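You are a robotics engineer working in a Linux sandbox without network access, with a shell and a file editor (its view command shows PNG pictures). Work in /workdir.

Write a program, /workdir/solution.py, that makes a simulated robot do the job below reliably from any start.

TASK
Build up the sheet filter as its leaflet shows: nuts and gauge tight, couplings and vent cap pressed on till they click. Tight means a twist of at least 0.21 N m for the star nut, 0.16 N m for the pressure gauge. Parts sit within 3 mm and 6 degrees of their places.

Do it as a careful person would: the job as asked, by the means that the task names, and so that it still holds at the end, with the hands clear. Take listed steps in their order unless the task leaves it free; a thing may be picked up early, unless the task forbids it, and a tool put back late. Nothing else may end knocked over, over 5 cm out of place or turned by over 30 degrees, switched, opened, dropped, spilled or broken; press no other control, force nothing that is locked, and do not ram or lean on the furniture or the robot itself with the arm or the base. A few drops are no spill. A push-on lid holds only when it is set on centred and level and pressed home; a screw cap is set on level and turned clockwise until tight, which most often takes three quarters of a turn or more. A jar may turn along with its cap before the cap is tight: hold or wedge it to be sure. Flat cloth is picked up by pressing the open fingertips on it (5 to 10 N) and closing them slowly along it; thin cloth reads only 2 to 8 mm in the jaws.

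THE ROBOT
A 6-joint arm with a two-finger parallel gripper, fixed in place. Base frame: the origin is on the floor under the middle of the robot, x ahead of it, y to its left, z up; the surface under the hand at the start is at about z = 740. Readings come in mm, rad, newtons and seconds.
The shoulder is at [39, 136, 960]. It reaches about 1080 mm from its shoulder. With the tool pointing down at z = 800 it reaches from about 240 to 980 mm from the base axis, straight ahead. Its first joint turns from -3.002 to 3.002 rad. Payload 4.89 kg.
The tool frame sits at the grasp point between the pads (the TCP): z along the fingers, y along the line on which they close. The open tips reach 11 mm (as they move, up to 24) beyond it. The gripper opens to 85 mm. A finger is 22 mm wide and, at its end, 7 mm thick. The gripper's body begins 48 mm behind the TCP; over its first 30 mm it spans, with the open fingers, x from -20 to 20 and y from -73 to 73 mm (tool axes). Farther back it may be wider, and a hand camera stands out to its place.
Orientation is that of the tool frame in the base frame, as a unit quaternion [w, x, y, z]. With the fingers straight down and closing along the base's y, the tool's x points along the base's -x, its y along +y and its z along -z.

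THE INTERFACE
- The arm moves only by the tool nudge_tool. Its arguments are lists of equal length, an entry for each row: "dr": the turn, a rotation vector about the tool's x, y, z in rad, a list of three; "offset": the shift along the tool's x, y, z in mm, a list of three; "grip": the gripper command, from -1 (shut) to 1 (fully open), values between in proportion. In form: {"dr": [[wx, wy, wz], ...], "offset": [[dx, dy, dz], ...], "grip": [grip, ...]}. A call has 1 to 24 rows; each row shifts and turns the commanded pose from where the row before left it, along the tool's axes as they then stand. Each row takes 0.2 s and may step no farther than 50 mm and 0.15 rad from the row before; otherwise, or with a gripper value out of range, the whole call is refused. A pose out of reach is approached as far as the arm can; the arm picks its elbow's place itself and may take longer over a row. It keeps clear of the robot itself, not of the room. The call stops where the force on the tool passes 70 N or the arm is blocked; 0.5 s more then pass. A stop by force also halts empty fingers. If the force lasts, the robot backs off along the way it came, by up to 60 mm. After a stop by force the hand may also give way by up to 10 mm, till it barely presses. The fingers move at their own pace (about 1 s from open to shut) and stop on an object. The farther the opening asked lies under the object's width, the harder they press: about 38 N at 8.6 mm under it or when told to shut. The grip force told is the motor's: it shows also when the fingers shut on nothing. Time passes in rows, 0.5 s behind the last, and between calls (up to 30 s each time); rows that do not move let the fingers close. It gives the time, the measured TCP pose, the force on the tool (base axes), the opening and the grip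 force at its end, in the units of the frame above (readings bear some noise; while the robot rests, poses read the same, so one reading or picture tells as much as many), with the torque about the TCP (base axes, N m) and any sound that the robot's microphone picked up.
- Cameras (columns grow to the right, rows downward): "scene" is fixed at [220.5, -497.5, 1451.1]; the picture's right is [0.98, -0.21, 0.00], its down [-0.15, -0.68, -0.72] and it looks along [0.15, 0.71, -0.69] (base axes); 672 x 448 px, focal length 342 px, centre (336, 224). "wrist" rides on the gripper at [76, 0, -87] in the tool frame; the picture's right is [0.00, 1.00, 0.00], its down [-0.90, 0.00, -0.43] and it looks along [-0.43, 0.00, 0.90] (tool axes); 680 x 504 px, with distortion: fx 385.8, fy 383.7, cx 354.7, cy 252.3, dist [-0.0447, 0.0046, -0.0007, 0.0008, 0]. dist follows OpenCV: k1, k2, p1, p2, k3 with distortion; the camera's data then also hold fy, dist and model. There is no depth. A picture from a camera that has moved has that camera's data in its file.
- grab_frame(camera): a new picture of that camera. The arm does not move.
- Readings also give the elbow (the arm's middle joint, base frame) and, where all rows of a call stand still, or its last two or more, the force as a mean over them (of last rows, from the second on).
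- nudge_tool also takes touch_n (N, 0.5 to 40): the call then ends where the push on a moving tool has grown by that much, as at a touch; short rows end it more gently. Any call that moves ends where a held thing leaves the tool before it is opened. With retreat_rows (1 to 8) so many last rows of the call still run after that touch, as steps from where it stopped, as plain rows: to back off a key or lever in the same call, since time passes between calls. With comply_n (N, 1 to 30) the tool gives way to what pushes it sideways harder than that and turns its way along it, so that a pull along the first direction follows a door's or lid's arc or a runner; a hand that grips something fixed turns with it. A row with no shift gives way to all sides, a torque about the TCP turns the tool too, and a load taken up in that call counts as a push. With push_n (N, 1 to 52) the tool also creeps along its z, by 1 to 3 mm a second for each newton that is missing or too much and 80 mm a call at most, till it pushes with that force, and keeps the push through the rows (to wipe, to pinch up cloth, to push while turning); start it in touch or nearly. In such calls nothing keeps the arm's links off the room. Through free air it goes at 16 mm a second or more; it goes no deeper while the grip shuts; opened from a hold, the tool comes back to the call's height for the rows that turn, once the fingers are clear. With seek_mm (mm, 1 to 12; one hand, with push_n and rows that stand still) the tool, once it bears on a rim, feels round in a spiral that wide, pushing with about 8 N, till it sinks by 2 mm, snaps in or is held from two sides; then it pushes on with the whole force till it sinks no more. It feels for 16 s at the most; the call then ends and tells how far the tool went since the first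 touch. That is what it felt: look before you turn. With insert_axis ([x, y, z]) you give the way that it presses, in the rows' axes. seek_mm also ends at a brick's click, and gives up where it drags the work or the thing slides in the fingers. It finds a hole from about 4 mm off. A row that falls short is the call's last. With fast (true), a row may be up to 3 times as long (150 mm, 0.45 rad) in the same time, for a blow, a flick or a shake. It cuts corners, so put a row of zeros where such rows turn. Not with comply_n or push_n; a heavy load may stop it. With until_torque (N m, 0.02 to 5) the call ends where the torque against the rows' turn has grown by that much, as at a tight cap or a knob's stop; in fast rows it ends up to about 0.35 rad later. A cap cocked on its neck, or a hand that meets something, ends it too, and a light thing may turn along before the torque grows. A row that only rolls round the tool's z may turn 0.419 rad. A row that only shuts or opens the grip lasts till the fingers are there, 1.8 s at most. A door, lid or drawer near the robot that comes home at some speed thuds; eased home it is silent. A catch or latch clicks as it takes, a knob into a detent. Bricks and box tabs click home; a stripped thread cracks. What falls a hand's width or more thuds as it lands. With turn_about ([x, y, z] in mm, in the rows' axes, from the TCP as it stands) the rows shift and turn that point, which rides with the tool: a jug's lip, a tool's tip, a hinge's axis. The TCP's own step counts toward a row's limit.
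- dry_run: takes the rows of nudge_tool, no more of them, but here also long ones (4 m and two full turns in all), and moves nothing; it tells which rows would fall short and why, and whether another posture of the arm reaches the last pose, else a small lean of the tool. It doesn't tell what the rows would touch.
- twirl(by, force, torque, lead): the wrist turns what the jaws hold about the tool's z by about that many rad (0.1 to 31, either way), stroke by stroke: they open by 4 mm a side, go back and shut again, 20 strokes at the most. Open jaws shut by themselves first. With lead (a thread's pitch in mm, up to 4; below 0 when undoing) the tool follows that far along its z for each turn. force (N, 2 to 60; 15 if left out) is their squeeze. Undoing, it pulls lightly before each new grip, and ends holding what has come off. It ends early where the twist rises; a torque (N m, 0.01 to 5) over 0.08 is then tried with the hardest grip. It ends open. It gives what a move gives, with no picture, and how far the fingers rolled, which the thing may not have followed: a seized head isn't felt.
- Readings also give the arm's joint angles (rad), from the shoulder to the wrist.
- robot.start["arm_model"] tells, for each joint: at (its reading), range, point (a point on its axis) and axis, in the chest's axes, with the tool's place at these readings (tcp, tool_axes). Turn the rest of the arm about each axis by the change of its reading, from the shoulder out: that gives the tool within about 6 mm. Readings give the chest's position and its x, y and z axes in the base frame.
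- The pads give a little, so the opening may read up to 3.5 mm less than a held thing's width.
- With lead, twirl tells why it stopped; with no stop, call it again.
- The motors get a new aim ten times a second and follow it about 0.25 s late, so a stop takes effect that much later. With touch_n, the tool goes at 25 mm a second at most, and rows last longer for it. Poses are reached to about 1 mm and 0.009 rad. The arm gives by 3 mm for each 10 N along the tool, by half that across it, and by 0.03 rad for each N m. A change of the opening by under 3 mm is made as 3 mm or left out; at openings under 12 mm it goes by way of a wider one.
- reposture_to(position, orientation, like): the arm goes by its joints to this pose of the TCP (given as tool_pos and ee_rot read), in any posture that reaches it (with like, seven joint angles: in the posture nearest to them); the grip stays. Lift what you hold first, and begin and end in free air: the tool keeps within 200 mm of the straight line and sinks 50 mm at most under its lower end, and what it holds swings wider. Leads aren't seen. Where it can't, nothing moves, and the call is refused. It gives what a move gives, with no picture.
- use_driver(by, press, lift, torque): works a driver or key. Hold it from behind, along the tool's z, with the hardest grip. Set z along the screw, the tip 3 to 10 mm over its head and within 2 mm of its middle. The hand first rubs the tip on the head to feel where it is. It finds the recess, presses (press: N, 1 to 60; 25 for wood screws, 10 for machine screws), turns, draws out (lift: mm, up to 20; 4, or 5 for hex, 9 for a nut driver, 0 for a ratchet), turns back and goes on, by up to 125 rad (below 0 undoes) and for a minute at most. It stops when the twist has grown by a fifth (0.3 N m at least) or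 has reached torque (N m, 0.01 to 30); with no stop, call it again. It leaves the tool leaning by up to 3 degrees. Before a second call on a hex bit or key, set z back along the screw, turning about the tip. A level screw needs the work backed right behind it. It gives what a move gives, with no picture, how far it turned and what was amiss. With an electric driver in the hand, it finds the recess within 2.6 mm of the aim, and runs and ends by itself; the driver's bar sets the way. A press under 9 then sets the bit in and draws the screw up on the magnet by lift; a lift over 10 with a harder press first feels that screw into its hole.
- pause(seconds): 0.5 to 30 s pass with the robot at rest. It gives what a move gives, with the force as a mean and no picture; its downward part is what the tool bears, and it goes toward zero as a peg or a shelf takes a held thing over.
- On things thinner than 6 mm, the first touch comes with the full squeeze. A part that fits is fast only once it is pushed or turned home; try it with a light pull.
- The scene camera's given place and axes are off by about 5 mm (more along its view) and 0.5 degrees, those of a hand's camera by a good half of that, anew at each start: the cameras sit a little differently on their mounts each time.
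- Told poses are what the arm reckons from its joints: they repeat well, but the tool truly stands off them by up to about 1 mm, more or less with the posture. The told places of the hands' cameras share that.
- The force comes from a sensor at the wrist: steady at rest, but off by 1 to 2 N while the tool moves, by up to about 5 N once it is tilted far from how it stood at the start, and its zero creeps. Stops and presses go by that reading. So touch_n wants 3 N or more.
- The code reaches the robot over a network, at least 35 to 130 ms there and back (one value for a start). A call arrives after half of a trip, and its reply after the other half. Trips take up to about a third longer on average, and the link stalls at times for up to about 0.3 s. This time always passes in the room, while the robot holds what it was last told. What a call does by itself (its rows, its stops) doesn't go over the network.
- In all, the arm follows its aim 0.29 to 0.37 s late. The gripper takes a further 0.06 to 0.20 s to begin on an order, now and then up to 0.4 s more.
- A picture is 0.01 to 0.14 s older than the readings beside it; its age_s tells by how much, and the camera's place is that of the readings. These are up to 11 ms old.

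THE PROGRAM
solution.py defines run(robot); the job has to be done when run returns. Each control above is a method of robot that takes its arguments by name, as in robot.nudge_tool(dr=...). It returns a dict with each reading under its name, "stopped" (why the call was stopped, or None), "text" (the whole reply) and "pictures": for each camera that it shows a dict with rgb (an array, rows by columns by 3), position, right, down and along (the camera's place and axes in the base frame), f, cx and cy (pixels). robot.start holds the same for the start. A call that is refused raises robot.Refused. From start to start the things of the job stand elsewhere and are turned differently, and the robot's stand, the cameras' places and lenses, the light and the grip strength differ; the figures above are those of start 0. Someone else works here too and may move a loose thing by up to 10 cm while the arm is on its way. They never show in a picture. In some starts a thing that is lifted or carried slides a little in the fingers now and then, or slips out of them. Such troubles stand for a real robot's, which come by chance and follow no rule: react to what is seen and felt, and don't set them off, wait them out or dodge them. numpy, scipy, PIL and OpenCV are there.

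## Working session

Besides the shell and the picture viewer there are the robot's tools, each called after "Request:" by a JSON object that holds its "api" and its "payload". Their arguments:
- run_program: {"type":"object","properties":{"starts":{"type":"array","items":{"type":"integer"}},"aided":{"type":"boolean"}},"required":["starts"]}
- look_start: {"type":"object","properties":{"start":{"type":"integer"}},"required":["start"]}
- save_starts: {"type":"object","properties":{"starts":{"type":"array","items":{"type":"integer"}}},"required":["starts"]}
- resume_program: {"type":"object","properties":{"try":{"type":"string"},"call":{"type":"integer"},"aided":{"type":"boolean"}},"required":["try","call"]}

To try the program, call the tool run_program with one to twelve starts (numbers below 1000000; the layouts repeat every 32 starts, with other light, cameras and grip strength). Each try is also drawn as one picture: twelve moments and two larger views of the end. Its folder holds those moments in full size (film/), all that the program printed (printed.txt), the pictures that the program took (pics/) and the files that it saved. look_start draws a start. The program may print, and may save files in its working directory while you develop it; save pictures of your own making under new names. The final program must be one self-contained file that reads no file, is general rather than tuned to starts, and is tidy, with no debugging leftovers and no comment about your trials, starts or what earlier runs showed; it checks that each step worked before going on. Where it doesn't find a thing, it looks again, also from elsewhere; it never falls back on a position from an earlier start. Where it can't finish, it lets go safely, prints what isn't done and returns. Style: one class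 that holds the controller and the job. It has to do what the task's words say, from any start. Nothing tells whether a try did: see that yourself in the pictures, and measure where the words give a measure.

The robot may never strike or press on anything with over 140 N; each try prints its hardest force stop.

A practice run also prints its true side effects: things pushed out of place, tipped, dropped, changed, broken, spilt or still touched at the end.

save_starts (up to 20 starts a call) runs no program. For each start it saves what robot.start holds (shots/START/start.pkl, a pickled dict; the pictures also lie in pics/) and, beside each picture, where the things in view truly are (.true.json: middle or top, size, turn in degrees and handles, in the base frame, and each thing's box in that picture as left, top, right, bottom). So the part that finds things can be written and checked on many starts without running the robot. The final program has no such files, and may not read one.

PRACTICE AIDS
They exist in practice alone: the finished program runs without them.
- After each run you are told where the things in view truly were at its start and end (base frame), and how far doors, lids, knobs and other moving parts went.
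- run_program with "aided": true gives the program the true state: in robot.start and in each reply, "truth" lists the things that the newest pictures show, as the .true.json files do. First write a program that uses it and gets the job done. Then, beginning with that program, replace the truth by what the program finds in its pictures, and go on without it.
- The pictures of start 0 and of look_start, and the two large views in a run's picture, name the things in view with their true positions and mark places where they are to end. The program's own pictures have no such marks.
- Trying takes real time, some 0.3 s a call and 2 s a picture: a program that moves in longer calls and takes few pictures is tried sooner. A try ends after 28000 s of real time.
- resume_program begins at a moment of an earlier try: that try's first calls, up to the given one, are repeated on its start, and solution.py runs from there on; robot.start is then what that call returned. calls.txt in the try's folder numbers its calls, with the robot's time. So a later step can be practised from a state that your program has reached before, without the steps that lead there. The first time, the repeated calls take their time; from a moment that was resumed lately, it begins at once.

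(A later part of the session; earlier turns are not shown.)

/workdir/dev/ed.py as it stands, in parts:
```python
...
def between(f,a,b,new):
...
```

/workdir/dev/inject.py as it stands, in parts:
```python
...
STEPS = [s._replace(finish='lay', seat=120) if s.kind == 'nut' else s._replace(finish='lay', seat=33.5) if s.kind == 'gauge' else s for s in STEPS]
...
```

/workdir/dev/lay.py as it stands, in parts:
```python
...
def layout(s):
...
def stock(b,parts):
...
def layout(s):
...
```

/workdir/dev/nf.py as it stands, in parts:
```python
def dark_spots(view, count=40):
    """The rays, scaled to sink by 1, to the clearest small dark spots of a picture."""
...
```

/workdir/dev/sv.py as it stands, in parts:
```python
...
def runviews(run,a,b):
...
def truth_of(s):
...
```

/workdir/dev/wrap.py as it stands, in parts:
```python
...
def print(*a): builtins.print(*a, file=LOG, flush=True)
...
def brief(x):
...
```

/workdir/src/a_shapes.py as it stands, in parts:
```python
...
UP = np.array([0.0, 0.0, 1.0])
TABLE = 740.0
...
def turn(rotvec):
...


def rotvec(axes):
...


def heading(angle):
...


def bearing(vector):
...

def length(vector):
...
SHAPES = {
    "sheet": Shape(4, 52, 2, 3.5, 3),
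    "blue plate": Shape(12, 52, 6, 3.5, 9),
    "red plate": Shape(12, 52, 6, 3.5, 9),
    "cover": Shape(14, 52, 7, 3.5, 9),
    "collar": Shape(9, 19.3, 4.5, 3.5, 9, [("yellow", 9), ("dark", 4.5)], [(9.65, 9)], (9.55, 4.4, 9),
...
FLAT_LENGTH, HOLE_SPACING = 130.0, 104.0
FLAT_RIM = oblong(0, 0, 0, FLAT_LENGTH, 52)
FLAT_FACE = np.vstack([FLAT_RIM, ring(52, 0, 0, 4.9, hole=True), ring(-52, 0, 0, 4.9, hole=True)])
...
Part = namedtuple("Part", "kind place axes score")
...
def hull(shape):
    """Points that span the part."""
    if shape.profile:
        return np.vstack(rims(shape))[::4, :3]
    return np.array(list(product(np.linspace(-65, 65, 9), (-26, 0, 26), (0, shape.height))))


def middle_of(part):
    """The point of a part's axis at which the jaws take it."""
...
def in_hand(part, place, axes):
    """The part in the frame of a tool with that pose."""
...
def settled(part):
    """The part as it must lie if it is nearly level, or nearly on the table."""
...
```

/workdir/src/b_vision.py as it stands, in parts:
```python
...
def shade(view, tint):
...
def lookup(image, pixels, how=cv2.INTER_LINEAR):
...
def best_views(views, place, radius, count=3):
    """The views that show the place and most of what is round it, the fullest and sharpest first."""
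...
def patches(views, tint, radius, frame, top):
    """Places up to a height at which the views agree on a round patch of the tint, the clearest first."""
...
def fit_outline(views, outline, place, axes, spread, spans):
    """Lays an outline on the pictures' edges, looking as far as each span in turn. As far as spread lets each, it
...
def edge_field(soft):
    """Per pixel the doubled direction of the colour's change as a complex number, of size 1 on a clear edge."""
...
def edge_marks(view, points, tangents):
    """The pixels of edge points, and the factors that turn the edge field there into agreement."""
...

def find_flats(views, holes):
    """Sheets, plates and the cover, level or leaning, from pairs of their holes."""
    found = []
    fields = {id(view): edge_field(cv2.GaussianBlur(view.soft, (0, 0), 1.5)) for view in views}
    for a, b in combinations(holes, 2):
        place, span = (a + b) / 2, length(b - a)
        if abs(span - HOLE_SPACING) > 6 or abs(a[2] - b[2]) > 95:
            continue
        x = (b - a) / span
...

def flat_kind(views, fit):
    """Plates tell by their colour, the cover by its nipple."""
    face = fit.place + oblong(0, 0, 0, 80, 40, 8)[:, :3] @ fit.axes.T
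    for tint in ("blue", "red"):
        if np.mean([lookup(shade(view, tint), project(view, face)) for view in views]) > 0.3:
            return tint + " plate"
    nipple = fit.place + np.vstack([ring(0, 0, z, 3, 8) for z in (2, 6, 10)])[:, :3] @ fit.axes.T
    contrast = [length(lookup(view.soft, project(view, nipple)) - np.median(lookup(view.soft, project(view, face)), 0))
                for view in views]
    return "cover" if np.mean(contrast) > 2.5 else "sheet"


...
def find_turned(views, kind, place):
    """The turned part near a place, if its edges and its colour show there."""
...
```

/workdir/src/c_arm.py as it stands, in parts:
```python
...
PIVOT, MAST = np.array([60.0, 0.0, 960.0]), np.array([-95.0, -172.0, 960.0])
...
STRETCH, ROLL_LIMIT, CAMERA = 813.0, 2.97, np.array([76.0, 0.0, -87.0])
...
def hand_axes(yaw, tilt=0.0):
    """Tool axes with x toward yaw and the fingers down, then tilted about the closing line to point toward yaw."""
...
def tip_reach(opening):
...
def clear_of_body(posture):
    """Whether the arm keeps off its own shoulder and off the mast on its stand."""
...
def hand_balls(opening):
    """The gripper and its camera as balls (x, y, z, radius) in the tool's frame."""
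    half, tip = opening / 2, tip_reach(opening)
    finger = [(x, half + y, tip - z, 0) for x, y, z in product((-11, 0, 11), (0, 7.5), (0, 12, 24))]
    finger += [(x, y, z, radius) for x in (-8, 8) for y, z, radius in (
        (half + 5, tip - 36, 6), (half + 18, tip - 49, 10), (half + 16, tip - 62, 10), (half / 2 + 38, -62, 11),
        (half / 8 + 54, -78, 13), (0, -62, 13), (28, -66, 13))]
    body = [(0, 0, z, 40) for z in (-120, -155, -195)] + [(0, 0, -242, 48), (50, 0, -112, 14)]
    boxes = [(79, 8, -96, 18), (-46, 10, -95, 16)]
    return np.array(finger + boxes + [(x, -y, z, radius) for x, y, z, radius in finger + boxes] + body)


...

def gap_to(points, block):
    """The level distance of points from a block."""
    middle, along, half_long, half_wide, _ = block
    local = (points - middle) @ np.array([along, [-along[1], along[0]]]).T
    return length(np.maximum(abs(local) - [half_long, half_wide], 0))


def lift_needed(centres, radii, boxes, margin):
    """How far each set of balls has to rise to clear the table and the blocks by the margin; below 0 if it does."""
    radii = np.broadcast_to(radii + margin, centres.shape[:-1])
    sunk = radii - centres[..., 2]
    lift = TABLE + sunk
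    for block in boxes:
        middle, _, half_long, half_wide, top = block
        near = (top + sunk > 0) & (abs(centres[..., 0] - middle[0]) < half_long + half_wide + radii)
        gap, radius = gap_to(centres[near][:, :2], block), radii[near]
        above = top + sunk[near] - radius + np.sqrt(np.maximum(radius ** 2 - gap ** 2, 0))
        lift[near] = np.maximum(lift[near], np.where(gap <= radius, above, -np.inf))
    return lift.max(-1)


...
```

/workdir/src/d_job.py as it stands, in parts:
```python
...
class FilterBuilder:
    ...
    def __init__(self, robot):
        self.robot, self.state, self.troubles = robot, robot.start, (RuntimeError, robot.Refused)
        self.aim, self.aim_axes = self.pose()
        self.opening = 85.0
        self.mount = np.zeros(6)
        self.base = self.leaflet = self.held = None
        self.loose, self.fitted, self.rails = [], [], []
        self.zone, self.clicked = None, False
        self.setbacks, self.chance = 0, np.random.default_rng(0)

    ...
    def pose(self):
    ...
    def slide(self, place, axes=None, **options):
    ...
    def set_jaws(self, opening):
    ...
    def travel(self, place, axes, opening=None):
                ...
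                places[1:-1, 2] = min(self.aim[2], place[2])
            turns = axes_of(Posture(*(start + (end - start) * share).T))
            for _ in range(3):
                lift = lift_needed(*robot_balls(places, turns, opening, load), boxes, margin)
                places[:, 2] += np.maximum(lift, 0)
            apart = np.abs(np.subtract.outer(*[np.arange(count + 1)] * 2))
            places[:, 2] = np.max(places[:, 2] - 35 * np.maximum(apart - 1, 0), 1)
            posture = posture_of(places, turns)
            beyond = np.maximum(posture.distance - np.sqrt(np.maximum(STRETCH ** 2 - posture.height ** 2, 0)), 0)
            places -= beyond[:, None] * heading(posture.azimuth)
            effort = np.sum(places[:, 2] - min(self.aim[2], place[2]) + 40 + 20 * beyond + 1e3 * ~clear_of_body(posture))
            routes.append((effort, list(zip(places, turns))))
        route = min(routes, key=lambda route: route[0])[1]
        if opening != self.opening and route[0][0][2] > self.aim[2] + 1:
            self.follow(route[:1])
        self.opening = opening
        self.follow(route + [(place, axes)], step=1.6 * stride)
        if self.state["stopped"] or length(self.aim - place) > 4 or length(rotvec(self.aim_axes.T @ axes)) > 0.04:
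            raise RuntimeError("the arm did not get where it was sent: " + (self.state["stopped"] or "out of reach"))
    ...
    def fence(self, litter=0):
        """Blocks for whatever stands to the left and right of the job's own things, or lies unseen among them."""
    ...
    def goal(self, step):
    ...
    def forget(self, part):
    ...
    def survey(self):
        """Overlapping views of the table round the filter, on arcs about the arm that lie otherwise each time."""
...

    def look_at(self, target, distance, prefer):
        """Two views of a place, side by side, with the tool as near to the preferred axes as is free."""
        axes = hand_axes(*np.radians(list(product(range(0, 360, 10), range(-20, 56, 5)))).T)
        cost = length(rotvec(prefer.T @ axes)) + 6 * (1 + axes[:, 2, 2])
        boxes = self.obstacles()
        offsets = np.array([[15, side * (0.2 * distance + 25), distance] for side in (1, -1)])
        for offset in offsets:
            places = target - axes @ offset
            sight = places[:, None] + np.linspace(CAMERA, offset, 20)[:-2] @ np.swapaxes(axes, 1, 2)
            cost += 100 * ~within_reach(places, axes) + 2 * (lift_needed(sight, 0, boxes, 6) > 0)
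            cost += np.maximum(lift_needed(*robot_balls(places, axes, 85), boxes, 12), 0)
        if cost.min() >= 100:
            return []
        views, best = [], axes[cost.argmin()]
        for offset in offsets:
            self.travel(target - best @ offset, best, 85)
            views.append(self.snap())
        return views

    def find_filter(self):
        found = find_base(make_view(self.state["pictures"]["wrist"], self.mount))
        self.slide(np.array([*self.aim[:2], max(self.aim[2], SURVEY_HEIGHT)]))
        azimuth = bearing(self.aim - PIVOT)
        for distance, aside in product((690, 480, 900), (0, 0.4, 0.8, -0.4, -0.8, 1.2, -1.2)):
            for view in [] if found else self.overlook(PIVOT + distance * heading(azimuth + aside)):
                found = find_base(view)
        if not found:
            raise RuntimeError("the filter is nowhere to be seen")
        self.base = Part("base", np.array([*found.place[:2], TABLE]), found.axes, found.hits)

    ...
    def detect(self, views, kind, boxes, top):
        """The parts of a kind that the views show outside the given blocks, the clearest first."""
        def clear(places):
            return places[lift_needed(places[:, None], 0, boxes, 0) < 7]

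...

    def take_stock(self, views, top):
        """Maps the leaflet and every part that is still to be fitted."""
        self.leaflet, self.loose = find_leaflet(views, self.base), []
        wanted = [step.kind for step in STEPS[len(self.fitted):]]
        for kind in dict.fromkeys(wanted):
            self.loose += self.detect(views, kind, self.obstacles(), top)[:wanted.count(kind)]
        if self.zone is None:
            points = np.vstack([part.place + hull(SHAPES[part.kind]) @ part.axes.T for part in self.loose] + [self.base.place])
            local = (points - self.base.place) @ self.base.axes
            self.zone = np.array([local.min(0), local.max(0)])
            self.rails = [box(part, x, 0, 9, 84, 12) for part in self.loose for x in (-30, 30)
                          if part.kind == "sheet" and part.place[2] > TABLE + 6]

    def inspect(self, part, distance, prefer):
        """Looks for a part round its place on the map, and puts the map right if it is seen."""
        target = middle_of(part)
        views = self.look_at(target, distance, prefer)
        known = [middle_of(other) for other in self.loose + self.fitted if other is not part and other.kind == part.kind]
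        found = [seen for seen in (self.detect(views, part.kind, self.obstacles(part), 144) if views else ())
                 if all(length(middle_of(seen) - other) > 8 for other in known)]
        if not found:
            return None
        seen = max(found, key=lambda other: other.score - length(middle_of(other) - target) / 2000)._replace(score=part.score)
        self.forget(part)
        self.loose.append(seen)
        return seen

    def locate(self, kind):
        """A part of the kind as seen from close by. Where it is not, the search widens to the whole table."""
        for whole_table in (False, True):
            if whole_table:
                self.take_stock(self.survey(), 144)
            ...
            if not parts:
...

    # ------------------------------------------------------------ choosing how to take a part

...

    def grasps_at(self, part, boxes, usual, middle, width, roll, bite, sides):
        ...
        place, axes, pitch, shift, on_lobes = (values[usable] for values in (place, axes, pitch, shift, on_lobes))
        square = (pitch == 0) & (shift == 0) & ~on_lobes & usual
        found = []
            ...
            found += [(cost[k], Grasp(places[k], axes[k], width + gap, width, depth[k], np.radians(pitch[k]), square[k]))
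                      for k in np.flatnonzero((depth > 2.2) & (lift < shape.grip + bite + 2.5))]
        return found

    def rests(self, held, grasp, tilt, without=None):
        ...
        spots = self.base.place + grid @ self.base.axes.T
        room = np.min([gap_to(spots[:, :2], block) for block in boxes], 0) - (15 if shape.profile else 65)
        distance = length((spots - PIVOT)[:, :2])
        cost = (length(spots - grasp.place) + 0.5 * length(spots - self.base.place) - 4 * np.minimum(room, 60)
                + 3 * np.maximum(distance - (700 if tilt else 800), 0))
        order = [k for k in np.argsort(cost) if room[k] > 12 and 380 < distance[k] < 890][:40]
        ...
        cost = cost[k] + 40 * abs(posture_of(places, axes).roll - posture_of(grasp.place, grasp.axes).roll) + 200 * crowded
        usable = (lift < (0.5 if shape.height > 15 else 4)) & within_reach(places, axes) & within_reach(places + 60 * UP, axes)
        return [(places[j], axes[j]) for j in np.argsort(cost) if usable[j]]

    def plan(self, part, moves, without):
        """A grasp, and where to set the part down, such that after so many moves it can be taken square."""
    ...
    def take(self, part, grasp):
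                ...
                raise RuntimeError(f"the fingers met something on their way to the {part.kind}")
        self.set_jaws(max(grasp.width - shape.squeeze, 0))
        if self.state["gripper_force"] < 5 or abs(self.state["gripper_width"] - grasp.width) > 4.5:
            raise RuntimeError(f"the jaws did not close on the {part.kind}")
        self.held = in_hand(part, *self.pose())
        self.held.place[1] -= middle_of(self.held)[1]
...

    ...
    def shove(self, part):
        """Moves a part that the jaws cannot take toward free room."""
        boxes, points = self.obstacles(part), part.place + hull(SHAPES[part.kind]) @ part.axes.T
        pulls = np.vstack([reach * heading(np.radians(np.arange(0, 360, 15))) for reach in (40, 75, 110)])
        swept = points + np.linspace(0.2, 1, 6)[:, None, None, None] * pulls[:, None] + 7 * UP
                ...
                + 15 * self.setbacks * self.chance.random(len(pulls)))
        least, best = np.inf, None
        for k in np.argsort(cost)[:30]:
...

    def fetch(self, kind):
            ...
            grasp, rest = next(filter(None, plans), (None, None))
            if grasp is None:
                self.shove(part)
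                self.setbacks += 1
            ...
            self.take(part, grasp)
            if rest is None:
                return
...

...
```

View /workdir/dev/o.png

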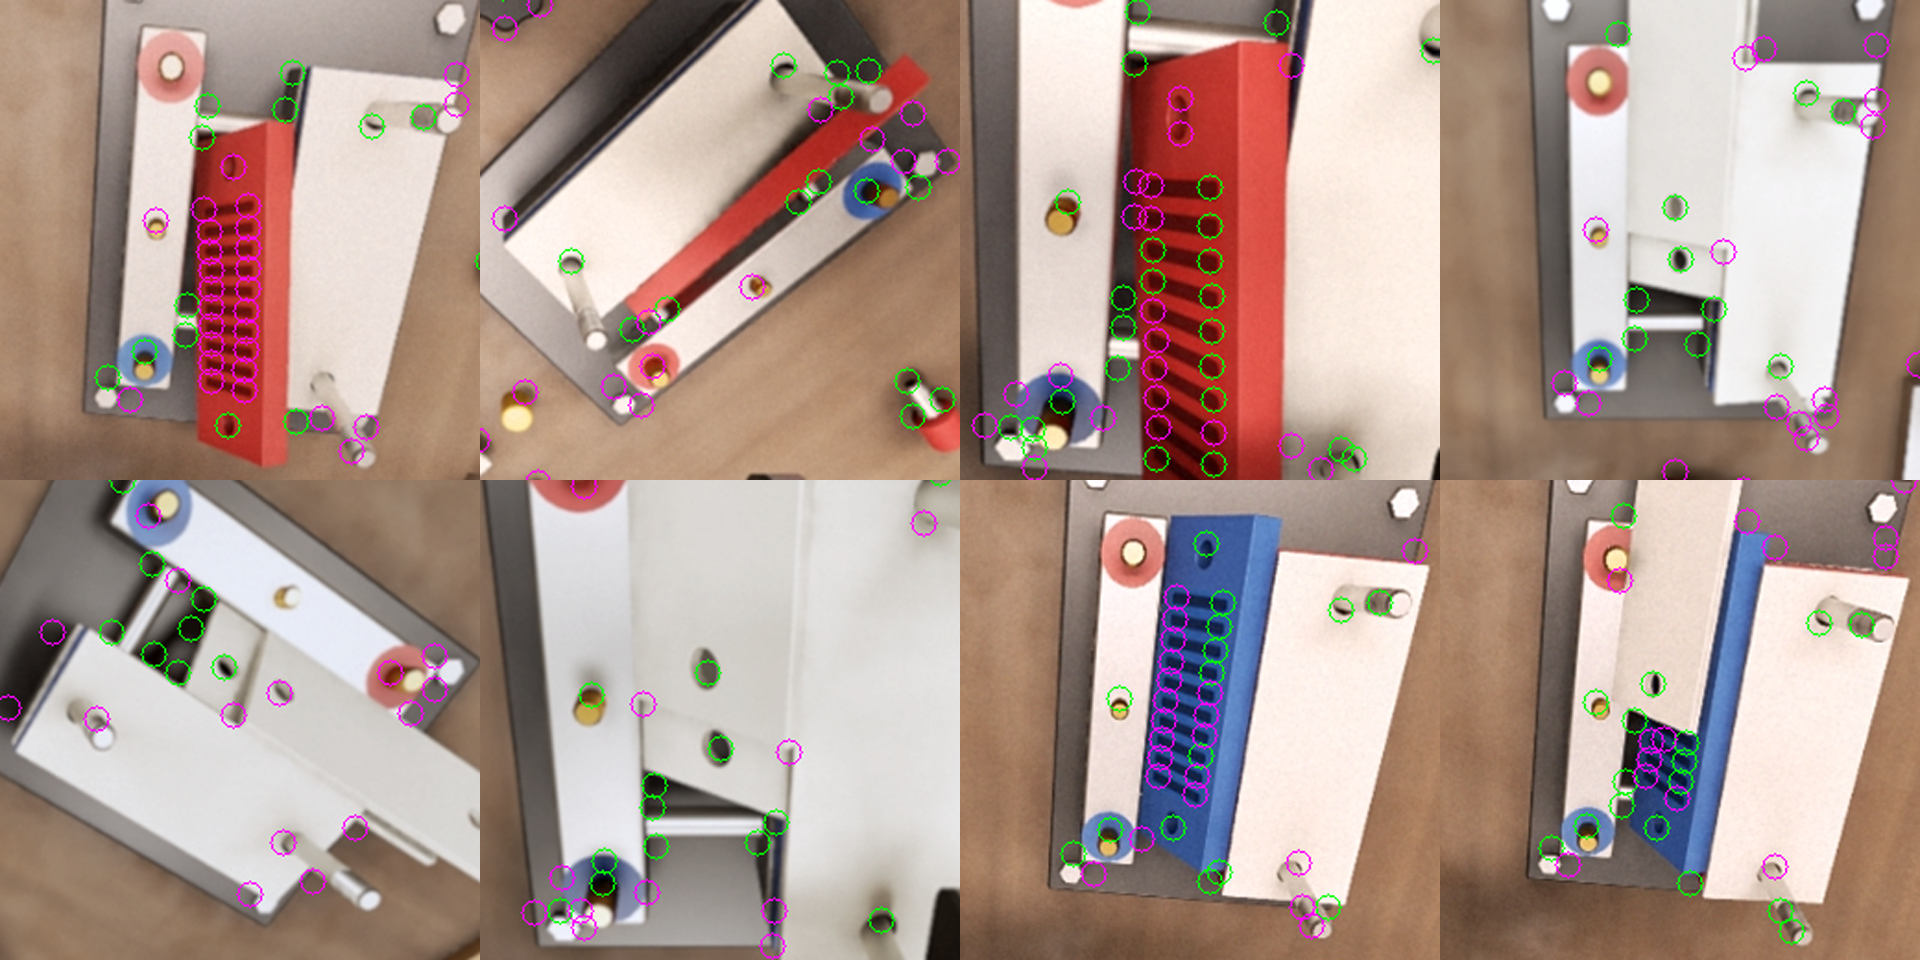

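```bash
cd /workdir && export OMP_NUM_THREADS=1 OPENBLAS_NUM_THREADS=1 && cat > dev/t.py <<'EOF'
from dev.ed import *
between(V,'def find_flats(views, holes):','def flat_kind','''def dark_spots(view, count=50):
    """The rays to the clearest small dark spots of a picture, each so long that it sinks by 1."""
    spots = 0
    for blur in (2, 3.2, 5):
        dark = cv2.GaussianBlur(shade(view, "dark"), (0, 0), blur)
        xx, yy, xy = (cv2.Sobel(dark, -1, *order, scale=blur ** 2 / 4) for order in ((2, 0), (0, 2), (1, 1)))
        spots = np.maximum(spots, -(xx + yy) / 2 - np.hypot((xx - yy) / 2, xy))
    rows, columns = np.nonzero((spots > 0.02) & (spots == cv2.dilate(spots, np.ones((9, 9)))) & (view.weight > 0))
    rays = np.column_stack([columns, rows, np.ones(len(rows))]) @ (view.axes @ np.linalg.inv(view.camera)).T
    return (rays / -rays[:, 2:])[np.argsort(-spots[rows, columns])[:count]]


def is_facing(normal, sight):
    return np.vecdot(normal, sight) > 0.35 * length(sight)


def guess_faces(view, top):
    """Poses of a flat part's face, up to a height, that put its holes on two dark spots and its rim on edges."""
    field = edge_field(cv2.GaussianBlur(view.soft, (0, 0), 1.5))
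    field, rim, guesses = cv2.merge([field.real, -field.imag]), FLAT_RIM[::3], []
    pitch, roll = np.radians(np.arange(-48, 49, 6)), np.radians(np.arange(-80, 81, 10))[:, None]
    rise, run = HOLE_SPACING * np.sin(pitch), HOLE_SPACING * np.cos(pitch)
    for a, b in combinations(dark_spots(view), 2):
        along, aside = b @ (b - a) / length(b - a), np.cross(b, b - a)[2] / length(b - a)
        depth = (rise * along + np.sqrt(np.maximum(run ** 2 - (rise * aside) ** 2, 0))) / length(b - a)
        holes = view.origin + np.array([depth[:, None] * a, (depth - rise)[:, None] * b])
        holes = holes[:, (holes[..., 2].min(0) > TABLE - 8) & (holes[..., 2].max(0) < TABLE + top), None]
        if not holes.size:
            continue
        places, x = holes.mean(0), (holes[1] - holes[0]) / length(holes[1] - holes[0])[..., None]
        level = heading(bearing(x) + np.pi / 2)
        y = level * np.cos(roll) + np.cross(x, level) * np.sin(roll)
        frames = np.stack(np.broadcast_arrays(x, y, np.cross(x, y)), -2)
        at, factor = edge_marks(view, places[:, None] + rim[:, :3] @ frames, np.cross(UP, rim[:, 3:]) @ frames)
        agreement = np.vecdot(lookup(field, at), np.stack([factor.real, factor.imag], -1)).mean(-1)
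        agreement *= is_facing(frames[..., 2, :], view.origin - places)
        i, j = np.unravel_index(agreement.argmax(), agreement.shape)
        guesses.append(Part("face", places[i, 0], frames[i, j].T, agreement[i, j]))
    return sorted((guess for guess in guesses if guess.score > 0.3), key=lambda guess: -guess.score)[:10]


def find_flats(views, top):
    """Sheets, plates and the cover, level or leaning, as far as two views or more show their face."""
    found = []
    for view in views:
        for guess in guess_faces(view, top):
            if any(length(guess.place - part.place) < 25 and part.score > 0.85 for part in found):
                continue
            fit = fit_outline([view], FLAT_FACE, guess.place, guess.axes, [3, 3, 10, 0.15, 0.1, 0.03, 0.3], (3, 2, 1))
            facing = [other for other in views if is_facing(fit.axes[:, 2], other.origin - fit.place)]
            seen = best_views(facing, fit.place, 45)
            if len(seen) < 2 or fit.hits < 0.45:
                continue
            fit = fit_outline(seen, FLAT_FACE, fit.place, fit.axes, [3, 3, 4, 0.15, 0.05, 0.03, 0.3], (4, 2.5, 1.5, 1))
            kind = flat_kind(seen, fit)
            if fit.hits > 0.55:
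                found.append(settled(Part(kind, fit.place - SHAPES[kind].height * fit.axes[:, 2], fit.axes, fit.hits)))
    return found


''')
EOF
python -m dev.t; cat > dev/ef.py <<'EOF'
from dev.sv import *
def calls(pref):
    for f in sorted(glob.glob(f'runs/{pref}*/cal.pkl')):
        d=os.path.dirname(f)[5:]
        for l in open(f'runs/{d}/log.txt'):
            m=re.match(r'  inspect\(<([a-z ]+) \[.*> (\d+) M\) #\S+ pic(\d+)-(\d+) .*-> (.*)',l)
            if m and not SHAPES[m[1]].profile and m[3]!=m[4]:yield d,m[1],int(m[2]),int(m[3]),int(m[4]),m[5].strip()
def dedupe(F):
    out=[]
    for p in sorted(F,key=lambda p:-p.score):
        if all(length(middle_of(p)-middle_of(q))>14 for q in out):out.append(p)
    return out
if __name__=='__main__':
  for n,(d,kind,dist,a,b,old) in enumerate(calls(sys.argv[1])):
    if n%2!=int(sys.argv[2]):continue
    V,B,c=runviews(d,a,b);t=time.time()
    F=dedupe(find_flats(V,144));T=[u for u in (c['truth'][a] or [])+(c['truth'][a+1] or [])]
    o=np.array(re.search(r'\[([^\]]*)\]',old)[1].split(),float) if old else None
    same=[p for p in F if o is not None and p.kind==kind and length(p.place-o)<6]
    print(d[4:],a,kind,dist,('both' if same else 'LOST') if old else '-',f'{time.time()-t:.1f}s',*[f"| {p.kind} {((p.place-B.place)@B.axes).round()} t{np.degrees(np.arccos(p.axes[2,2])):.0f} h{p.score:.2f} e{length(err(p,T)[0]):.1f}" for p in F],flush=True)
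EOF
(timeout 570 python -m dev.ef 029 0 > dev/ef0.txt &  timeout 570 python -m dev.ef 029 1 > dev/ef1.txt; wait); cat dev/ef0.txt dev/ef1.txt > dev/ef.txt; wc -l dev/ef.txt; grep -c both dev/ef.txt; grep LOST dev/ef.txt | cut -c1-170; echo FALSE; python - <<'EOF'
import re
for l in open('/workdir/dev/ef.txt'):
    for p in l.split('|')[1:]:
        e=float(p.split(' e')[-1])
        if 8<e<1000 and 'cover' not in p:print(l.split('|')[0][:34],p.strip())
EOF
```

```text
567 dev/ef.txt
329
start12 185 sheet 250 LOST 0.9s
start12 217 sheet 120 LOST 1.8s
start14 119 blue plate 250 LOST 1.1s | red plate [-1. -1. 55.] t0 h0.89 e1.0 | sheet [-70.  97.  -0.] t0 h0.86 e0.7
start20 275 blue plate 120 LOST 1.5s | sheet [-0.  0. 64.] t8 h0.78 e0.8
start20 381 sheet 250 LOST 0.9s | blue plate [-1. -1. 65.] t5 h0.86 e0.9 | cover [-42. -27.  37.] t46 h0.60 e239.0
start7 30 sheet 250 LOST 1.1s | sheet [-210.    1.   11.] tnan h0.98 e1.7 | sheet [-186.   80.   11.] t0 h0.96 e1.2 | sheet [-235.  -77.   11.] t0 h0.77 e1.4
start8 117 blue plate 250 LOST 0.7s | sheet [ 1.  1. 69.] t0 h0.89 e1.1
start8 154 blue plate 120 LOST 1.8s
start8 158 blue plate 250 LOST 0.9s
start8 162 blue plate 120 LOST 1.8s
start8 198 blue plate 120 LOST 1.6s | sheet [ 1.  1. 70.] t0 h0.88 e0.9
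start8 206 blue plate 250 LOST 0.6s | sheet [ 1.  1. 70.] t0 h0.91 e1.0
start8 255 blue plate 250 LOST 0.8s | sheet [ 1.  1. 70.] t0 h0.90 e1.0 | blue plate [ -9. -51.  37.] t28 h0.59 e10.5
start8 283 blue plate 120 LOST 1.6s | sheet [ 1.  1. 70.] t0 h0.87 e0.8
start8 291 blue plate 250 LOST 0.7s | sheet [ 1.  1. 70.] t0 h0.90 e0.8 | blue plate [ -9. -51.  36.] t28 h0.56 e11.0
start12 57 sheet 120 LOST 1.6s | red plate [  -3. -186.    0.] t0 h0.90 e0.6
start20 165 sheet 250 LOST 0.9s | sheet [-1.  0. 58.] t11 h0.81 e1.2 | red plate [208. -30.  -0.] t0 h0.72 e1.7
start20 348 sheet 120 LOST 1.6s | blue plate [-0. -0. 64.] t6 h0.60 e1.2
start7 100 sheet 250 LOST 0.8s | cover [-24. 113.   0.] t0 h1.00 e1.6 | blue plate [ 0. -0. 73.] t0 h0.90 e1.3 | sheet [ 42. -52.  48.] t44 h0.72 e1.2
start8 140 blue plate 120 LOST 1.8s | sheet [ 1.  1. 70.] t0 h0.90 e0.7
start8 144 blue plate 250 LOST 0.9s | blue plate [ -9. -52.  46.] t12 h0.60 e8.3
start8 148 blue plate 250 LOST 0.6s | sheet [ 1.  1. 70.] t0 h0.89 e1.0 | blue plate [ -9. -51.  35.] t28 h0.56 e11.6
start8 152 blue plate 250 LOST 1.1s | sheet [ 1.  1. 69.] t0 h0.92 e1.1
start8 160 blue plate 120 LOST 1.9s
start8 164 blue plate 120 LOST 1.8s
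start8 172 blue plate 250 LOST 0.7s | sheet [ 1.  1. 71.] t0 h0.89 e1.3
start8 196 blue plate 250 LOST 0.7s
start8 237 blue plate 120 LOST 1.8s | sheet [ 1.  1. 70.] t0 h0.87 e0.7
start8 241 blue plate 120 LOST 1.9s | blue plate [ -9. -38.  54.] t63 h0.56 e6.3
start8 245 blue plate 250 LOST 0.8s | sheet [ 1.  1. 70.] t0 h0.90 e0.9 | blue plate [ -9. -38.  47.] t60 h0.85 e1.7
FALSE
start11 113 sheet 250 both 0.8s  blue plate [ 3. 12. 56.] t6 h0.58 e13.7
start14 53 blue plate 120 - 2.4s  sheet [-0.  0. 32.] t0 h0.70 e186.8
start20 36 sheet 120 both 2.2s  sheet [ 0.  0. 33.] t0 h0.70 e82.6
start3 29 sheet 250 both 1.4s  sheet [ 5.  2. 26.] t0 h0.57 e93.9
start30 67 sheet 120 both 2.3s  sheet [ 0. -1. 33.] t0 h0.61 e66.3
start30 75 sheet 120 both 2.1s  sheet [-0.  0. 34.] t0 h0.63 e66.1
start30 117 blue plate 120 - 2.7s  sheet [ 0.  0. 33.] t0 h0.65 e91.3
start30 121 blue plate 120 both 2. sheet [ 0.  0. 33.] t0 h0.68 e91.4
start8 29 sheet 120 - 2.4s  sheet [ 0.  0. 33.] t0 h0.59 e49.5
start8 170 blue plate 120 - 1.9s  blue plate [ 10. -62.  11.] t11 h0.58 e43.3
start8 210 blue plate 250 - 1.1s  blue plate [ -6. -58.  60.] t60 h0.57 e16.3
start8 255 blue plate 250 LOST 0.8 blue plate [ -9. -51.  37.] t28 h0.59 e10.5
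start8 259 blue plate 250 - 1.2s  blue plate [ -8. -57.  56.] t59 h0.55 e13.0
start8 291 blue plate 250 LOST 0.7 blue plate [ -9. -51.  36.] t28 h0.56 e11.0
start11 26 sheet 120 both 2.1s  sheet [ 1. -0. 31.] t5 h0.57 e78.9
start12 65 sheet 250 both 0.7s  sheet [ 1. -1. 35.] t5 h0.56 e43.7
start20 30 sheet 120 both 2.6s  sheet [ 0. -2. 32.] t0 h0.71 e84.7
start20 34 sheet 120 both 1.9s  sheet [ 0.  0. 33.] t0 h0.67 e82.7
start30 45 sheet 120 both 2.5s  sheet [ 0.  1. 34.] t0 h0.58 e63.5
start30 65 sheet 250 both 0.9s  sheet [ 0. -1. 32.] t0 h0.64 e66.1
start30 101 sheet 120 both 2.3s  sheet [ 0.  0. 33.] t0 h0.65 e69.4
start8 31 sheet 250 both 0.9s  sheet [ 0.  0. 32.] t0 h0.57 e49.4
start8 92 blue plate 250 - 1.1s  blue plate [ -5. -52.  55.] t30 h0.61 e16.4
start8 144 blue plate 250 LOST 0.9 blue plate [ -9. -52.  46.] t12 h0.60 e8.3
start8 148 blue plate 250 LOST 0.6 blue plate [ -9. -51.  35.] t28 h0.56 e11.6
start8 322 blue plate 250 - 1.1s  blue plate [ -4. -55.  58.] t23 h0.63 e23.2/workdir/dev/ef.py:20: RuntimeWarning: invalid value encountered in arccos
  print(d[4:],a,kind,dist,('both' if same else 'LOST') if old else '-',f'{time.time()-t:.1f}s',*[f"| {p.kind} {((p.place-B.place)@B.axes).round()} t{np.degrees(np.arccos(p.axes[2,2])):.0f} h{p.score:.2f} e{length(err(p,T)[0]):.1f}" for p in F],flush=True)
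/workdir/dev/ef.py:20: RuntimeWarning: invalid value encountered in arccos
  print(d[4:],a,kind,dist,('both' if same else 'LOST') if old else '-',f'{time.time()-t:.1f}s',*[f"| {p.kind} {((p.place-B.place)@B.axes).round()} t{np.degrees(np.arccos(p.axes[2,2])):.0f} h{p.score:.2f} e{length(err(p,T)[0]):.1f}" for p in F],flush=True)
```

```bash
cd /workdir && export OMP_NUM_THREADS=1 OPENBLAS_NUM_THREADS=1 && sed -i 's/            if fit.hits > 0.55:\n                found/X/' src/b_vision.py && python - <<'EOF'
from dev.ed import *
sub(V,'''            if fit.hits > 0.55:
''','''            if fit.hits > 0.6:
''')
EOF
cat > dev/es.py <<'EOF'
from dev.ef import *
for n,f in enumerate(sorted(glob.glob('runs/02[5-9]*/cal.pkl'))):
    if n%2!=int(sys.argv[1]):continue
    d=os.path.dirname(f)[5:];L=open(f'runs/{d}/log.txt').read();m=re.search(r'calibrate\(\) #\S+ pic(\d+)-',L);m0=re.search(r'find_filter\(\) #\S+ pic\d+-(\d+)',L)
    if not m:continue
    V,B,c=runviews(d,int(m0[1]),int(m[1]));t=time.time();F=dedupe(find_flats(V,40));T=truth_of(int(d.split('start')[1]))
    print(d,len(V),f'{time.time()-t:.0f}s',*[f"| {p.kind[:3]} h{p.score:.2f} e{length(err(p,T)[0]):.1f}" for p in F if length((p.place-B.place)[:2])>8],flush=True)
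EOF
(timeout 570 python -m dev.es 0 > dev/ef0.txt &  timeout 570 python -m dev.es 1 > dev/ef1.txt; wait); cat dev/ef0.txt dev/ef1.txt
```

```text
025_start7 18 3s | cov h1.00 e1.5 | blu h1.00 e1.9 | red h1.00 e2.2 | she h0.99 e2.2 | she h0.99 e1.4 | she h0.97 e1.2 | blu h0.96 e1.8 | she h0.94 e1.8
028_start0 22 3s | she h1.00 e1.7 | red h1.00 e1.8 | blu h0.99 e0.9 | cov h0.99 e0.7 | she h0.99 e2.4 | she h0.96 e1.3 | she h0.96 e1.3 | blu h0.88 e0.9
028_start2 19 3s | cov h1.00 e0.9 | blu h1.00 e0.3 | she h1.00 e1.3 | red h1.00 e0.7 | she h1.00 e1.1 | blu h0.99 e0.4 | she h0.99 e1.3 | she h0.98 e1.1
028_start26 17 3s | cov h0.99 e2.2 | blu h0.97 e2.0 | she h0.97 e2.5 | she h0.94 e2.0 | red h0.94 e2.3 | blu h0.90 e2.0 | she h0.89 e1.6 | she h0.89 e1.9
028_start5 22 3s | blu h1.00 e0.6 | cov h1.00 e1.3 | blu h1.00 e0.8 | red h1.00 e0.8 | she h0.99 e0.9 | she h0.99 e0.9 | she h0.99 e0.7 | she h0.97 e0.6
029_start11 17 3s | red h1.00 e0.8 | she h1.00 e1.1 | she h1.00 e1.5 | cov h1.00 e1.4 | she h1.00 e1.8 | she h0.99 e1.9 | blu h0.98 e0.6 | blu h0.97 e1.8
029_start14 18 3s | blu h0.98 e0.3 | she h0.98 e0.8 | she h0.95 e1.2 | blu h0.93 e0.6 | cov h0.90 e1.0 | she h0.90 e1.6 | red h0.89 e1.0 | she h0.85 e2.8
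029_start3 16 2s | blu h0.99 e0.6 | she h0.99 e2.0 | cov h0.99 e0.7 | she h0.99 e1.8 | blu h0.99 e0.5 | she h0.98 e1.8 | she h0.98 e1.5 | red h0.88 e0.8 | cov h0.61 e80.6
029_start7 18 3s | blu h1.00 e1.6 | cov h1.00 e1.4 | red h1.00 e2.1 | blu h0.99 e1.9 | she h0.99 e1.4 | she h0.99 e1.3 | she h0.98 e1.7 | she h0.98 e2.2
025_start1 16 3s | cov h1.00 e0.9 | red h0.99 e1.1 | she h0.99 e1.2 | she h0.96 e1.3 | she h0.95 e1.0 | she h0.93 e1.9 | blu h0.92 e0.3 | blu h0.85 e0.8
025_start21 16 3s | cov h1.00 e1.5 | blu h0.99 e1.0 | red h0.97 e1.6 | she h0.97 e1.4 | she h0.97 e1.5 | she h0.96 e1.4 | she h0.94 e1.3 | blu h0.83 e0.9
028_start12 20 3s | she h0.94 e2.6 | she h0.94 e2.2 | blu h0.93 e0.4 | cov h0.92 e1.6 | she h0.91 e2.0 | blu h0.90 e1.4 | red h0.90 e3.2 | she h0.85 e1.5
028_start22 18 3s | cov h0.99 e1.6 | she h0.98 e2.2 | blu h0.98 e1.5 | she h0.98 e1.8 | she h0.98 e2.2 | red h0.97 e1.3 | she h0.96 e1.5 | blu h0.90 e0.5
028_start29 15 3s | cov h1.00 e1.0 | blu h1.00 e0.5 | blu h1.00 e0.8 | she h1.00 e1.2 | she h1.00 e1.1 | she h0.99 e0.8 | she h0.96 e0.4 | red h0.96 e0.3
028_start6 21 3s | she h0.98 e2.1 | cov h0.98 e1.3 | blu h0.97 e0.9 | she h0.95 e3.3 | she h0.91 e1.8 | she h0.91 e1.5 | red h0.87 e1.1 | blu h0.86 e1.2
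029_start12 20 3s | cov h0.94 e1.7 | she h0.94 e2.4 | she h0.93 e2.5 | blu h0.91 e1.4 | red h0.90 e3.0 | she h0.90 e2.2 | she h0.86 e1.5 | blu h0.85 e0.4
029_start20 21 3s | red h0.97 e1.6 | cov h0.96 e1.2 | blu h0.96 e1.3 | blu h0.94 e1.5 | she h0.90 e1.7 | she h0.87 e2.2 | she h0.86 e2.6 | she h0.85 e1.8
029_start30 22 4s | blu h1.00 e0.4 | red h1.00 e0.5 | she h1.00 e1.2 | she h1.00 e1.0 | blu h1.00 e0.7 | cov h1.00 e0.7 | she h1.00 e1.1 | she h0.97 e0.8
029_start8 20 3s | cov h1.00 e1.6 | she h1.00 e1.6 | she h1.00 e1.5 | red h1.00 e1.5 | she h0.98 e1.9 | blu h0.96 e1.0 | she h0.96 e1.7 | blu h0.95 e0.5
```

```bash
cd /workdir && export OMP_NUM_THREADS=1 OPENBLAS_NUM_THREADS=1 && python - <<'EOF'
from dev.ed import *
# hand model
sub(C,'''        (half + 5, tip - 36, 6), (half + 18, tip - 49, 10), (half + 16, tip - 62, 10), (half / 2 + 38, -62, 11),
        (half / 8 + 54, -78, 13), (0, -62, 13), (28, -66, 13))]''','''        (half + 7, tip - 28, 4), (half + 5, tip - 36, 6), (half + 14, tip - 38, 6), (half + 22, tip - 50, 9),
        (half + 16, tip - 62, 10), (half / 2 + 38, -62, 11), (half / 8 + 54, -78, 13), (0, -62, 13), (28, -66, 13))]''')
between(C,'def gap_to(points, block):','def lift_needed','''def beyond(points, block):
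    """How far points lie past a block's ends and sides; below 0 between them."""
    middle, along, half_long, half_wide, _ = block
    return abs((points[..., :2] - middle) @ np.array([along, [-along[1], along[0]]]).T) - [half_long, half_wide]


def gap_to(points, block):
    """The level distance of points from a block."""
    return length(np.maximum(beyond(points, block), 0))


def hindrance(points, shifts, boxes):
    """How much deeper than now the points would stand in any of the blocks after each shift."""
    def depth(points, block):
        return np.minimum(2 - beyond(points, block).max(-1), block[-1] - points[..., 2]).max(-1).clip(0)

    near = [block for block in boxes if gap_to(points, block).min() < length(shifts).max()]
    return np.max([depth(points + shifts[..., None, :], block) - depth(points, block) for block in near] + [0 * shifts[..., 0]], 0)


''')
sub(C,'gap, radius = gap_to(centres[near][:, :2], block), radii[near]','gap, radius = gap_to(centres[near], block), radii[near]')
sub(A,'''np.array(list(product(np.linspace(-65, 65, 9), (-26, 0, 26), (0, shape.height))))''','''np.array(list(product(np.linspace(-65, 65, 9), np.linspace(-26, 26, 5), (0, shape.height))))''')
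sub(J,'''            beyond = np.maximum(posture.distance - np.sqrt(np.maximum(STRETCH ** 2 - posture.height ** 2, 0)), 0)
            places -= beyond[:, None] * heading(posture.azimuth)
            effort = np.sum(places[:, 2] - min(self.aim[2], place[2]) + 40 + 20 * beyond + 1e3 * ~clear_of_body(posture))''','''            too_far = np.maximum(posture.distance - np.sqrt(np.maximum(STRETCH ** 2 - posture.height ** 2, 0)), 0)
            places -= too_far[:, None] * heading(posture.azimuth)
            effort = np.sum(places[:, 2] - min(self.aim[2], place[2]) + 40 + 20 * too_far + 1e3 * ~clear_of_body(posture))''')
# looking
sub(J,'''    def look_at(self, target, distance, prefer):
        """Two views of a place, side by side, with the tool as near to the preferred axes as is free."""
        axes = hand_axes(*np.radians(list(product(range(0, 360, 10), range(-20, 56, 5)))).T)
        cost = length(rotvec(prefer.T @ axes)) + 6 * (1 + axes[:, 2, 2])''','''    def look_at(self, target, distance, prefer, side=UP):
        """Two views of a place from a side, with the tool as near to the preferred axes as is free."""
        axes = hand_axes(*np.radians(list(product(range(0, 360, 10), range(-35, 56, 5)))).T)
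        cost = length(rotvec(prefer.T @ axes)) + 6 * (1 + axes[..., 2] @ side)''')
sub(J,'''        offsets = np.array([[15, side * (0.2 * distance + 25), distance] for side in (1, -1)])''','''        offsets = np.array([[15, y, distance] for y in (0.2 * distance + 25, -0.2 * distance - 25)])''')
sub(J,'''    def find_filter(self):''','''    def slants(self):
        """Three sides from which to look past the stack, the manifold's first."""
        return (heading(np.radians([-90, 30, 150])) + UP) @ self.base.axes.T / np.sqrt(2)

    def find_filter(self):''')
between(J,'''        def clear(places):''','''    def take_stock''','''        def clear(places, depth=7):
            return lift_needed(places[..., None, :], 0, boxes, 0) < depth

        shape = SHAPES[kind]
        if shape.profile:
            places = [patches(views, tint, radius, self.base, top) for tint, radius in shape.cues]
            found = [find_turned(views, kind, place) for cued in places for place in cued[clear(cued)][:14]]
        else:
            found = [part for part in find_flats(views, top)
                     if part.kind == kind and clear(part.place + shape.height * part.axes[:, 2], -1.5)]
        parts = []
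        for part in sorted(filter(None, found), key=lambda part: -part.score):
            if clear(middle_of(part)) and all(length(middle_of(part) - middle_of(other)) > 14 for other in parts):
                parts.append(part)
        return parts

''')
sub(J,'''    def inspect(self, part, distance, prefer):''','''    def inspect(self, part, distance, prefer, side):''')
sub(J,'views = self.look_at(target, distance, prefer)\n','views = self.look_at(target, distance, prefer, side)\n')
between(J,'''    def locate(self, kind):''','''    # ------------------------------------------------------------ choosing how''','''    def look_closely(self, part):
        grasps = self.grasps(part)
        return self.inspect(part, 120, grasps[0].axes if grasps else self.aim_axes,
                            UP if SHAPES[part.kind].profile or part.axes[2, 2] > 0.9 else part.axes[:, 2])

    def locate(self, kind):
        """A part of the kind as seen from close by. Where it is not, the search widens to the whole table."""
        for whole_table in (False, True):
            if whole_table:
                views = self.survey()
                for side in self.slants():
                    views += self.look_at(self.base.place + 40 * UP, 250, self.aim_axes, side)
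                self.take_stock(views, 144)
            parts = [part for part in self.loose if part.kind == kind]
            if not parts:
                continue
            part = max(parts, key=lambda part: part.score + (length(part.place - self.base.place) < 130))
            seen = self.look_closely(part)
            if seen and length(seen.place - part.place) < 50:
                return seen
            for side in (UP, *self.slants()):
                part = seen or part
                seen = seen or self.inspect(part, 250, self.aim_axes, side)
                if seen:
                    part, seen = seen, self.look_closely(seen)
                    if seen or not SHAPES[kind].profile:
                        return seen or part
        raise RuntimeError(f"no {kind} is to be seen")

''')
# grasps and rests
sub(J,'square = (pitch == 0) & (shift == 0) & ~on_lobes & usual','square = (pitch == 0) & (shift == 0) & ~on_lobes & (usual and part.axes[2, 2] > 0.7)')
sub(J,'''                + 3 * np.maximum(distance - (700 if tilt else 800), 0))''','''                + 3 * np.maximum(distance - (700 if tilt else 800), 0) + 60 * self.setbacks * self.chance.random(len(spots)))''')
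sub(J,'usable = (lift < (0.5 if shape.height > 15 else 4)) &','usable = (lift < (4 if tilt or shape.height < 15 else 0.5)) &')
sub(J,'room = np.min([gap_to(spots[:, :2], block)','room = np.min([gap_to(spots, block)')
between(J,'''        self.set_jaws(max(grasp.width - shape.squeeze, 0))''','''        self.held = in_hand(part, *self.pose())''','''        if grasp.depth < 4.5 and not self.slide(self.aim - 9 * UP, step=3, touch_n=3.5):
            self.slide(self.aim + (tip_reach(grasp.width) - tip_reach(grasp.opening) - 0.5) * UP)
        self.set_jaws(max(grasp.width - shape.squeeze, 0))
        if self.state["gripper_force"] < 5 or abs(self.state["gripper_width"] - grasp.width) > 4.5:
            raise RuntimeError(f"the jaws did not close on the {part.kind}")
''')
between(J,'''        pulls = np.vstack([reach * heading''','''        least, best = np.inf, None''','''        ways = heading(np.radians(np.arange(0, 360, 15))) @ self.base.axes.T
        shifts = np.arange(5, 151, 5)[:, None, None] * ways
        hindered = np.maximum.accumulate(hindrance(points, shifts, boxes + self.fence()))
        pulls, hindered = shifts[8::7].reshape(-1, 3), hindered[8::7].ravel()
        room = np.min([gap_to(part.place + pulls, block) - 0.6 * (block[-1] - TABLE) for block in boxes], 0)
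        cost = (np.maximum(length((part.place + pulls - PIVOT)[:, :2]), 830) - np.minimum(room, 50) + 0.1 * length(pulls)
                + 40 * np.clip(hindered - 1.5, 0, 8) + 15 * self.setbacks * self.chance.random(len(pulls)))
''')
between(J,'''            if grasp is None:
                self.shove(part)''','''            if rest is None:''','''            if grasp is None or self.fumbles > 1:
                self.setbacks, self.fumbles = self.setbacks + 1, 0
                self.shove(part)
                continue
            self.fumbles += 1
            self.take(part, grasp)
            self.fumbles = 0
''')
sub(J,'self.setbacks, self.chance = 0, np.random.default_rng(0)','self.setbacks, self.fumbles, self.chance = 0, 0, np.random.default_rng(0)')
EOF
cat > dev/t.py <<'EOF'
from dev.pl import *
def L(b,kind,c,roll,yaw=0,pitch=0):
    A=b.base.axes@turn(UP*np.radians(yaw))@turn([0,np.radians(pitch),0])@turn([np.radians(roll),0,0]);return Part(kind,b.base.place+b.base.axes@c-A[:,2]*SHAPES[kind].height/2,A,1)
def go(b,p):
    b.loose.append(p);t=time.time()
    pl=next(filter(None,(b.plan(p,m,p) for m in range(3 if SHAPES[p.kind].profile else 2))),None)
    print(p.kind,((p.place-b.base.place)@b.base.axes).round(),brief(pl[0]) if pl else None,round(time.time()-t,1));t=time.time();b.robot.log=[]
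    try:b.shove(p);print('   shove',((b.loose[-1].place-p.place)@b.base.axes/.7).round(),'end',((b.robot.log[-2][0]-b.base.place)@b.base.axes).round(),b.robot.log[-1][1][:,2]@b.base.axes,round(time.time()-t,1))
    except RuntimeError as e:print(e)
    b.loose.pop()
for run,s,n,kind,c,roll,yaw,pitch in (('029_start3',3,3,'red plate',[24,-38,47],63,6,0),('029_start8',8,5,'blue plate',[-10,-42,51],61,0,0),('029_start20',20,4,'sheet',[-68,-44,49],47,0,0),
    ('029_start12',12,0,'sheet',[9,-44,37],10,1,0),('029_start8',8,6,'sheet',[-69,-52,53],57,0,0),('029_start30',30,0,'sheet',[-13,57,9],-14,0,0),('029_start20',20,5,'blue plate',[14,-47,52],51,5,0),('029_start8',8,7,'cover',[0,-42,51],65,0,0),('029_start12',12,1,'blue plate',[56,87,6],0,12,0)):
    b=mk(run,s,n);go(b,L(b,kind,c,roll,yaw,pitch))
b=mk('029_start14',14,13);b.loose=[];go(b,P('vent cap',b.base.place+b.base.axes@[-131,-55,18],[0,0,-1],0))
EOF
python -m dev.t
```

```text
red plate [ 23. -33.  44.] <G [803.2 268.2 802. ] z[ 42  52 -74] o59 d2.4 p0 sq0> 1.3
   shove [150.  -0.  -0.] end [101. -45.  55.] [-0.  0. -1.] 1.8
blue plate [-10. -37.  48.] None 0.4
   shove [150.  -0.   0.] end [ 67. -42.  58.] [-0.  0. -1.] 3.8
sheet [-68. -43.  48.] <G [650.1 157.8 793.8] z[ 27  -9 -96] o59 d5.6 p5 sq0> 0.8
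   shove [-115.   -0.   -0.] end [-110.  -44.   50.] [-0. -0. -1.] 1.2
sheet [  9. -44.  35.] None 2.4
   shove [-150.    0.   -0.] end [-68. -43.  46.] [-0. -0. -1.] 3.8
sheet [-69. -50.  52.] <G [515.9 455.3 800.3] z[ 31  55 -78] o63 d5.9 p10 sq0> 0.7
   shove [  -0. -115.   -0.] end [-112. -139.   27.] [ 0.   0.2 -1. ] 4.1
sheet [-13.  57.   7.] None 2.5
   shove [-80.  -0.  -0.] end [-20.  50.  33.] [-0.  -0.2 -1. ] 1.0
blue plate [ 14. -42.  48.] <G [631.6  72.5 814.8] z[ 76  15 -63] o65 d2.8 p5 sq0> 0.7
   shove [  30. -111.    0.] end [  66. -161.   75.] [-0. -0. -1.] 5.7
cover [ -0. -36.  48.] None 0.5
   shove [150.  -0.   0.] end [ 77. -42.  71.] [-0.  0. -1.] 4.3
blue plate [56. 87. -0.] <G [663.7 371.2 766.3] z[   0    0 -100] o65 d6.8 p0 sq1> 0.4
   shove [-45.  -0.  -0.] end [ 83. 107.  27.] [-0.   0.2 -1. ] 1.3
vent cap [-131.  -55.   18.] <G [526.8 519.1 769. ] z[ 49 -41 -77] o29 d7.5 p140 sq0> 15.7
   shove [  39. -145.    0.] end [ -96. -185.   26.] [-0. -0. -1.] 0.3
```

```bash
cd /workdir && export OMP_NUM_THREADS=1 OPENBLAS_NUM_THREADS=1 && python - <<'EOF'
from dev.ed import *
sub(A,'np.linspace(-65, 65, 9), np.linspace(-26, 26, 5)','np.linspace(-65, 65, 17), np.linspace(-26, 26, 5)')
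sub(J,'''        found = []
        for gap in (13, 6)''','''        found, shallowest = [], 2.2 if shape.profile else 2.2 + 3 * length(part.axes[2, :2])
        for gap in (13, 6)''')
sub(J,'np.flatnonzero((depth > 2.2) &','np.flatnonzero((depth > shallowest) &')
EOF
python -m dev.t | grep shove; cat > dev/t2.py <<'EOF'
from dev.pl import *
for s in range(int(sys.argv[1]),32,2):
    b,parts=layout(s);stock(b,parts);out=[];t=time.time()
    for step in STEPS:
        c=[p for p in b.loose if p.kind==step.kind]
        if c:
            p=c[0];pl=next(filter(None,(b.plan(p,m,p) for m in range(3 if SHAPES[p.kind].profile else 2))),None)
            out.append('X'+p.kind+'%d'%length((p.place-PIVOT)[:2]) if pl is None else ('sm'[pl[1] is not None])+('%d'%pl[0].depth if pl[0].depth<4.5 else ''));b.forget(p)
        else:out.append('?')
        b.fitted.append(b.goal(step))
    print(s,' '.join(out),round(time.time()-t),flush=True)
EOF
(timeout 500 python -m dev.t2 0 > dev/ef0.txt &  timeout 500 python -m dev.t2 1 > dev/ef1.txt; wait); cat dev/ef0.txt dev/ef1.txt | sort -n
```

```text
   shove [150.  -0.  -0.] end [101. -45.  55.] [-0.  0. -1.] 1.9
   shove [150.  -0.   0.] end [ 67. -42.  58.] [-0.  0. -1.] 4.0
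   shove [-115.   -0.   -0.] end [-110.  -44.   50.] [-0. -0. -1.] 1.4
   shove [150.  -0.   0.] end [ 86. -45.  33.] [-0. -0. -1.] 1.8
   shove [-80.   0.  -0.] end [-76. -52.  57.] [-0.  0. -1.] 3.1
   shove [-80.  -0.  -0.] end [-20.  50.  33.] [-0.  -0.2 -1. ] 1.2
   shove [45.  0.  0.] end [-14. -53.  58.] [-0. -0. -1.] 9.3
   shove [150.  -0.   0.] end [ 77. -42.  71.] [-0.  0. -1.] 4.6
   shove [-45.  -0.  -0.] end [ 83. 107.  27.] [-0.   0.2 -1. ] 1.5
   shove [  39. -145.    0.] end [ -96. -185.   26.] [-0. -0. -1.] 0.3Traceback (most recent call last):
  File "<frozen runpy>", line 203, in _run_module_as_main
  File "<frozen runpy>", line 88, in _run_code
  File "/workdir/dev/t2.py", line 11, in <module>
    print(s,' '.join(out),round(time.time()-t),flush=True)
    ~~~~~^^^^^^^^^^^^^^^^^^^^^^^^^^^^^^^^^^^^^^^^^^^^^^^^^
TypeError: print() got an unexpected keyword argument 'flush'
Traceback (most recent call last):
  File "/workdir/dev/t2.py", line 11, in <module>
    print(s,' '.join(out),round(time.time()-t),flush=True)
    ~~~~~^^^^^^^^^^^^^^^^^^^^^^^^^^^^^^^^^^^^^^^^^^^^^^^^^
TypeError: print() got an unexpected keyword argument 'flush'
```

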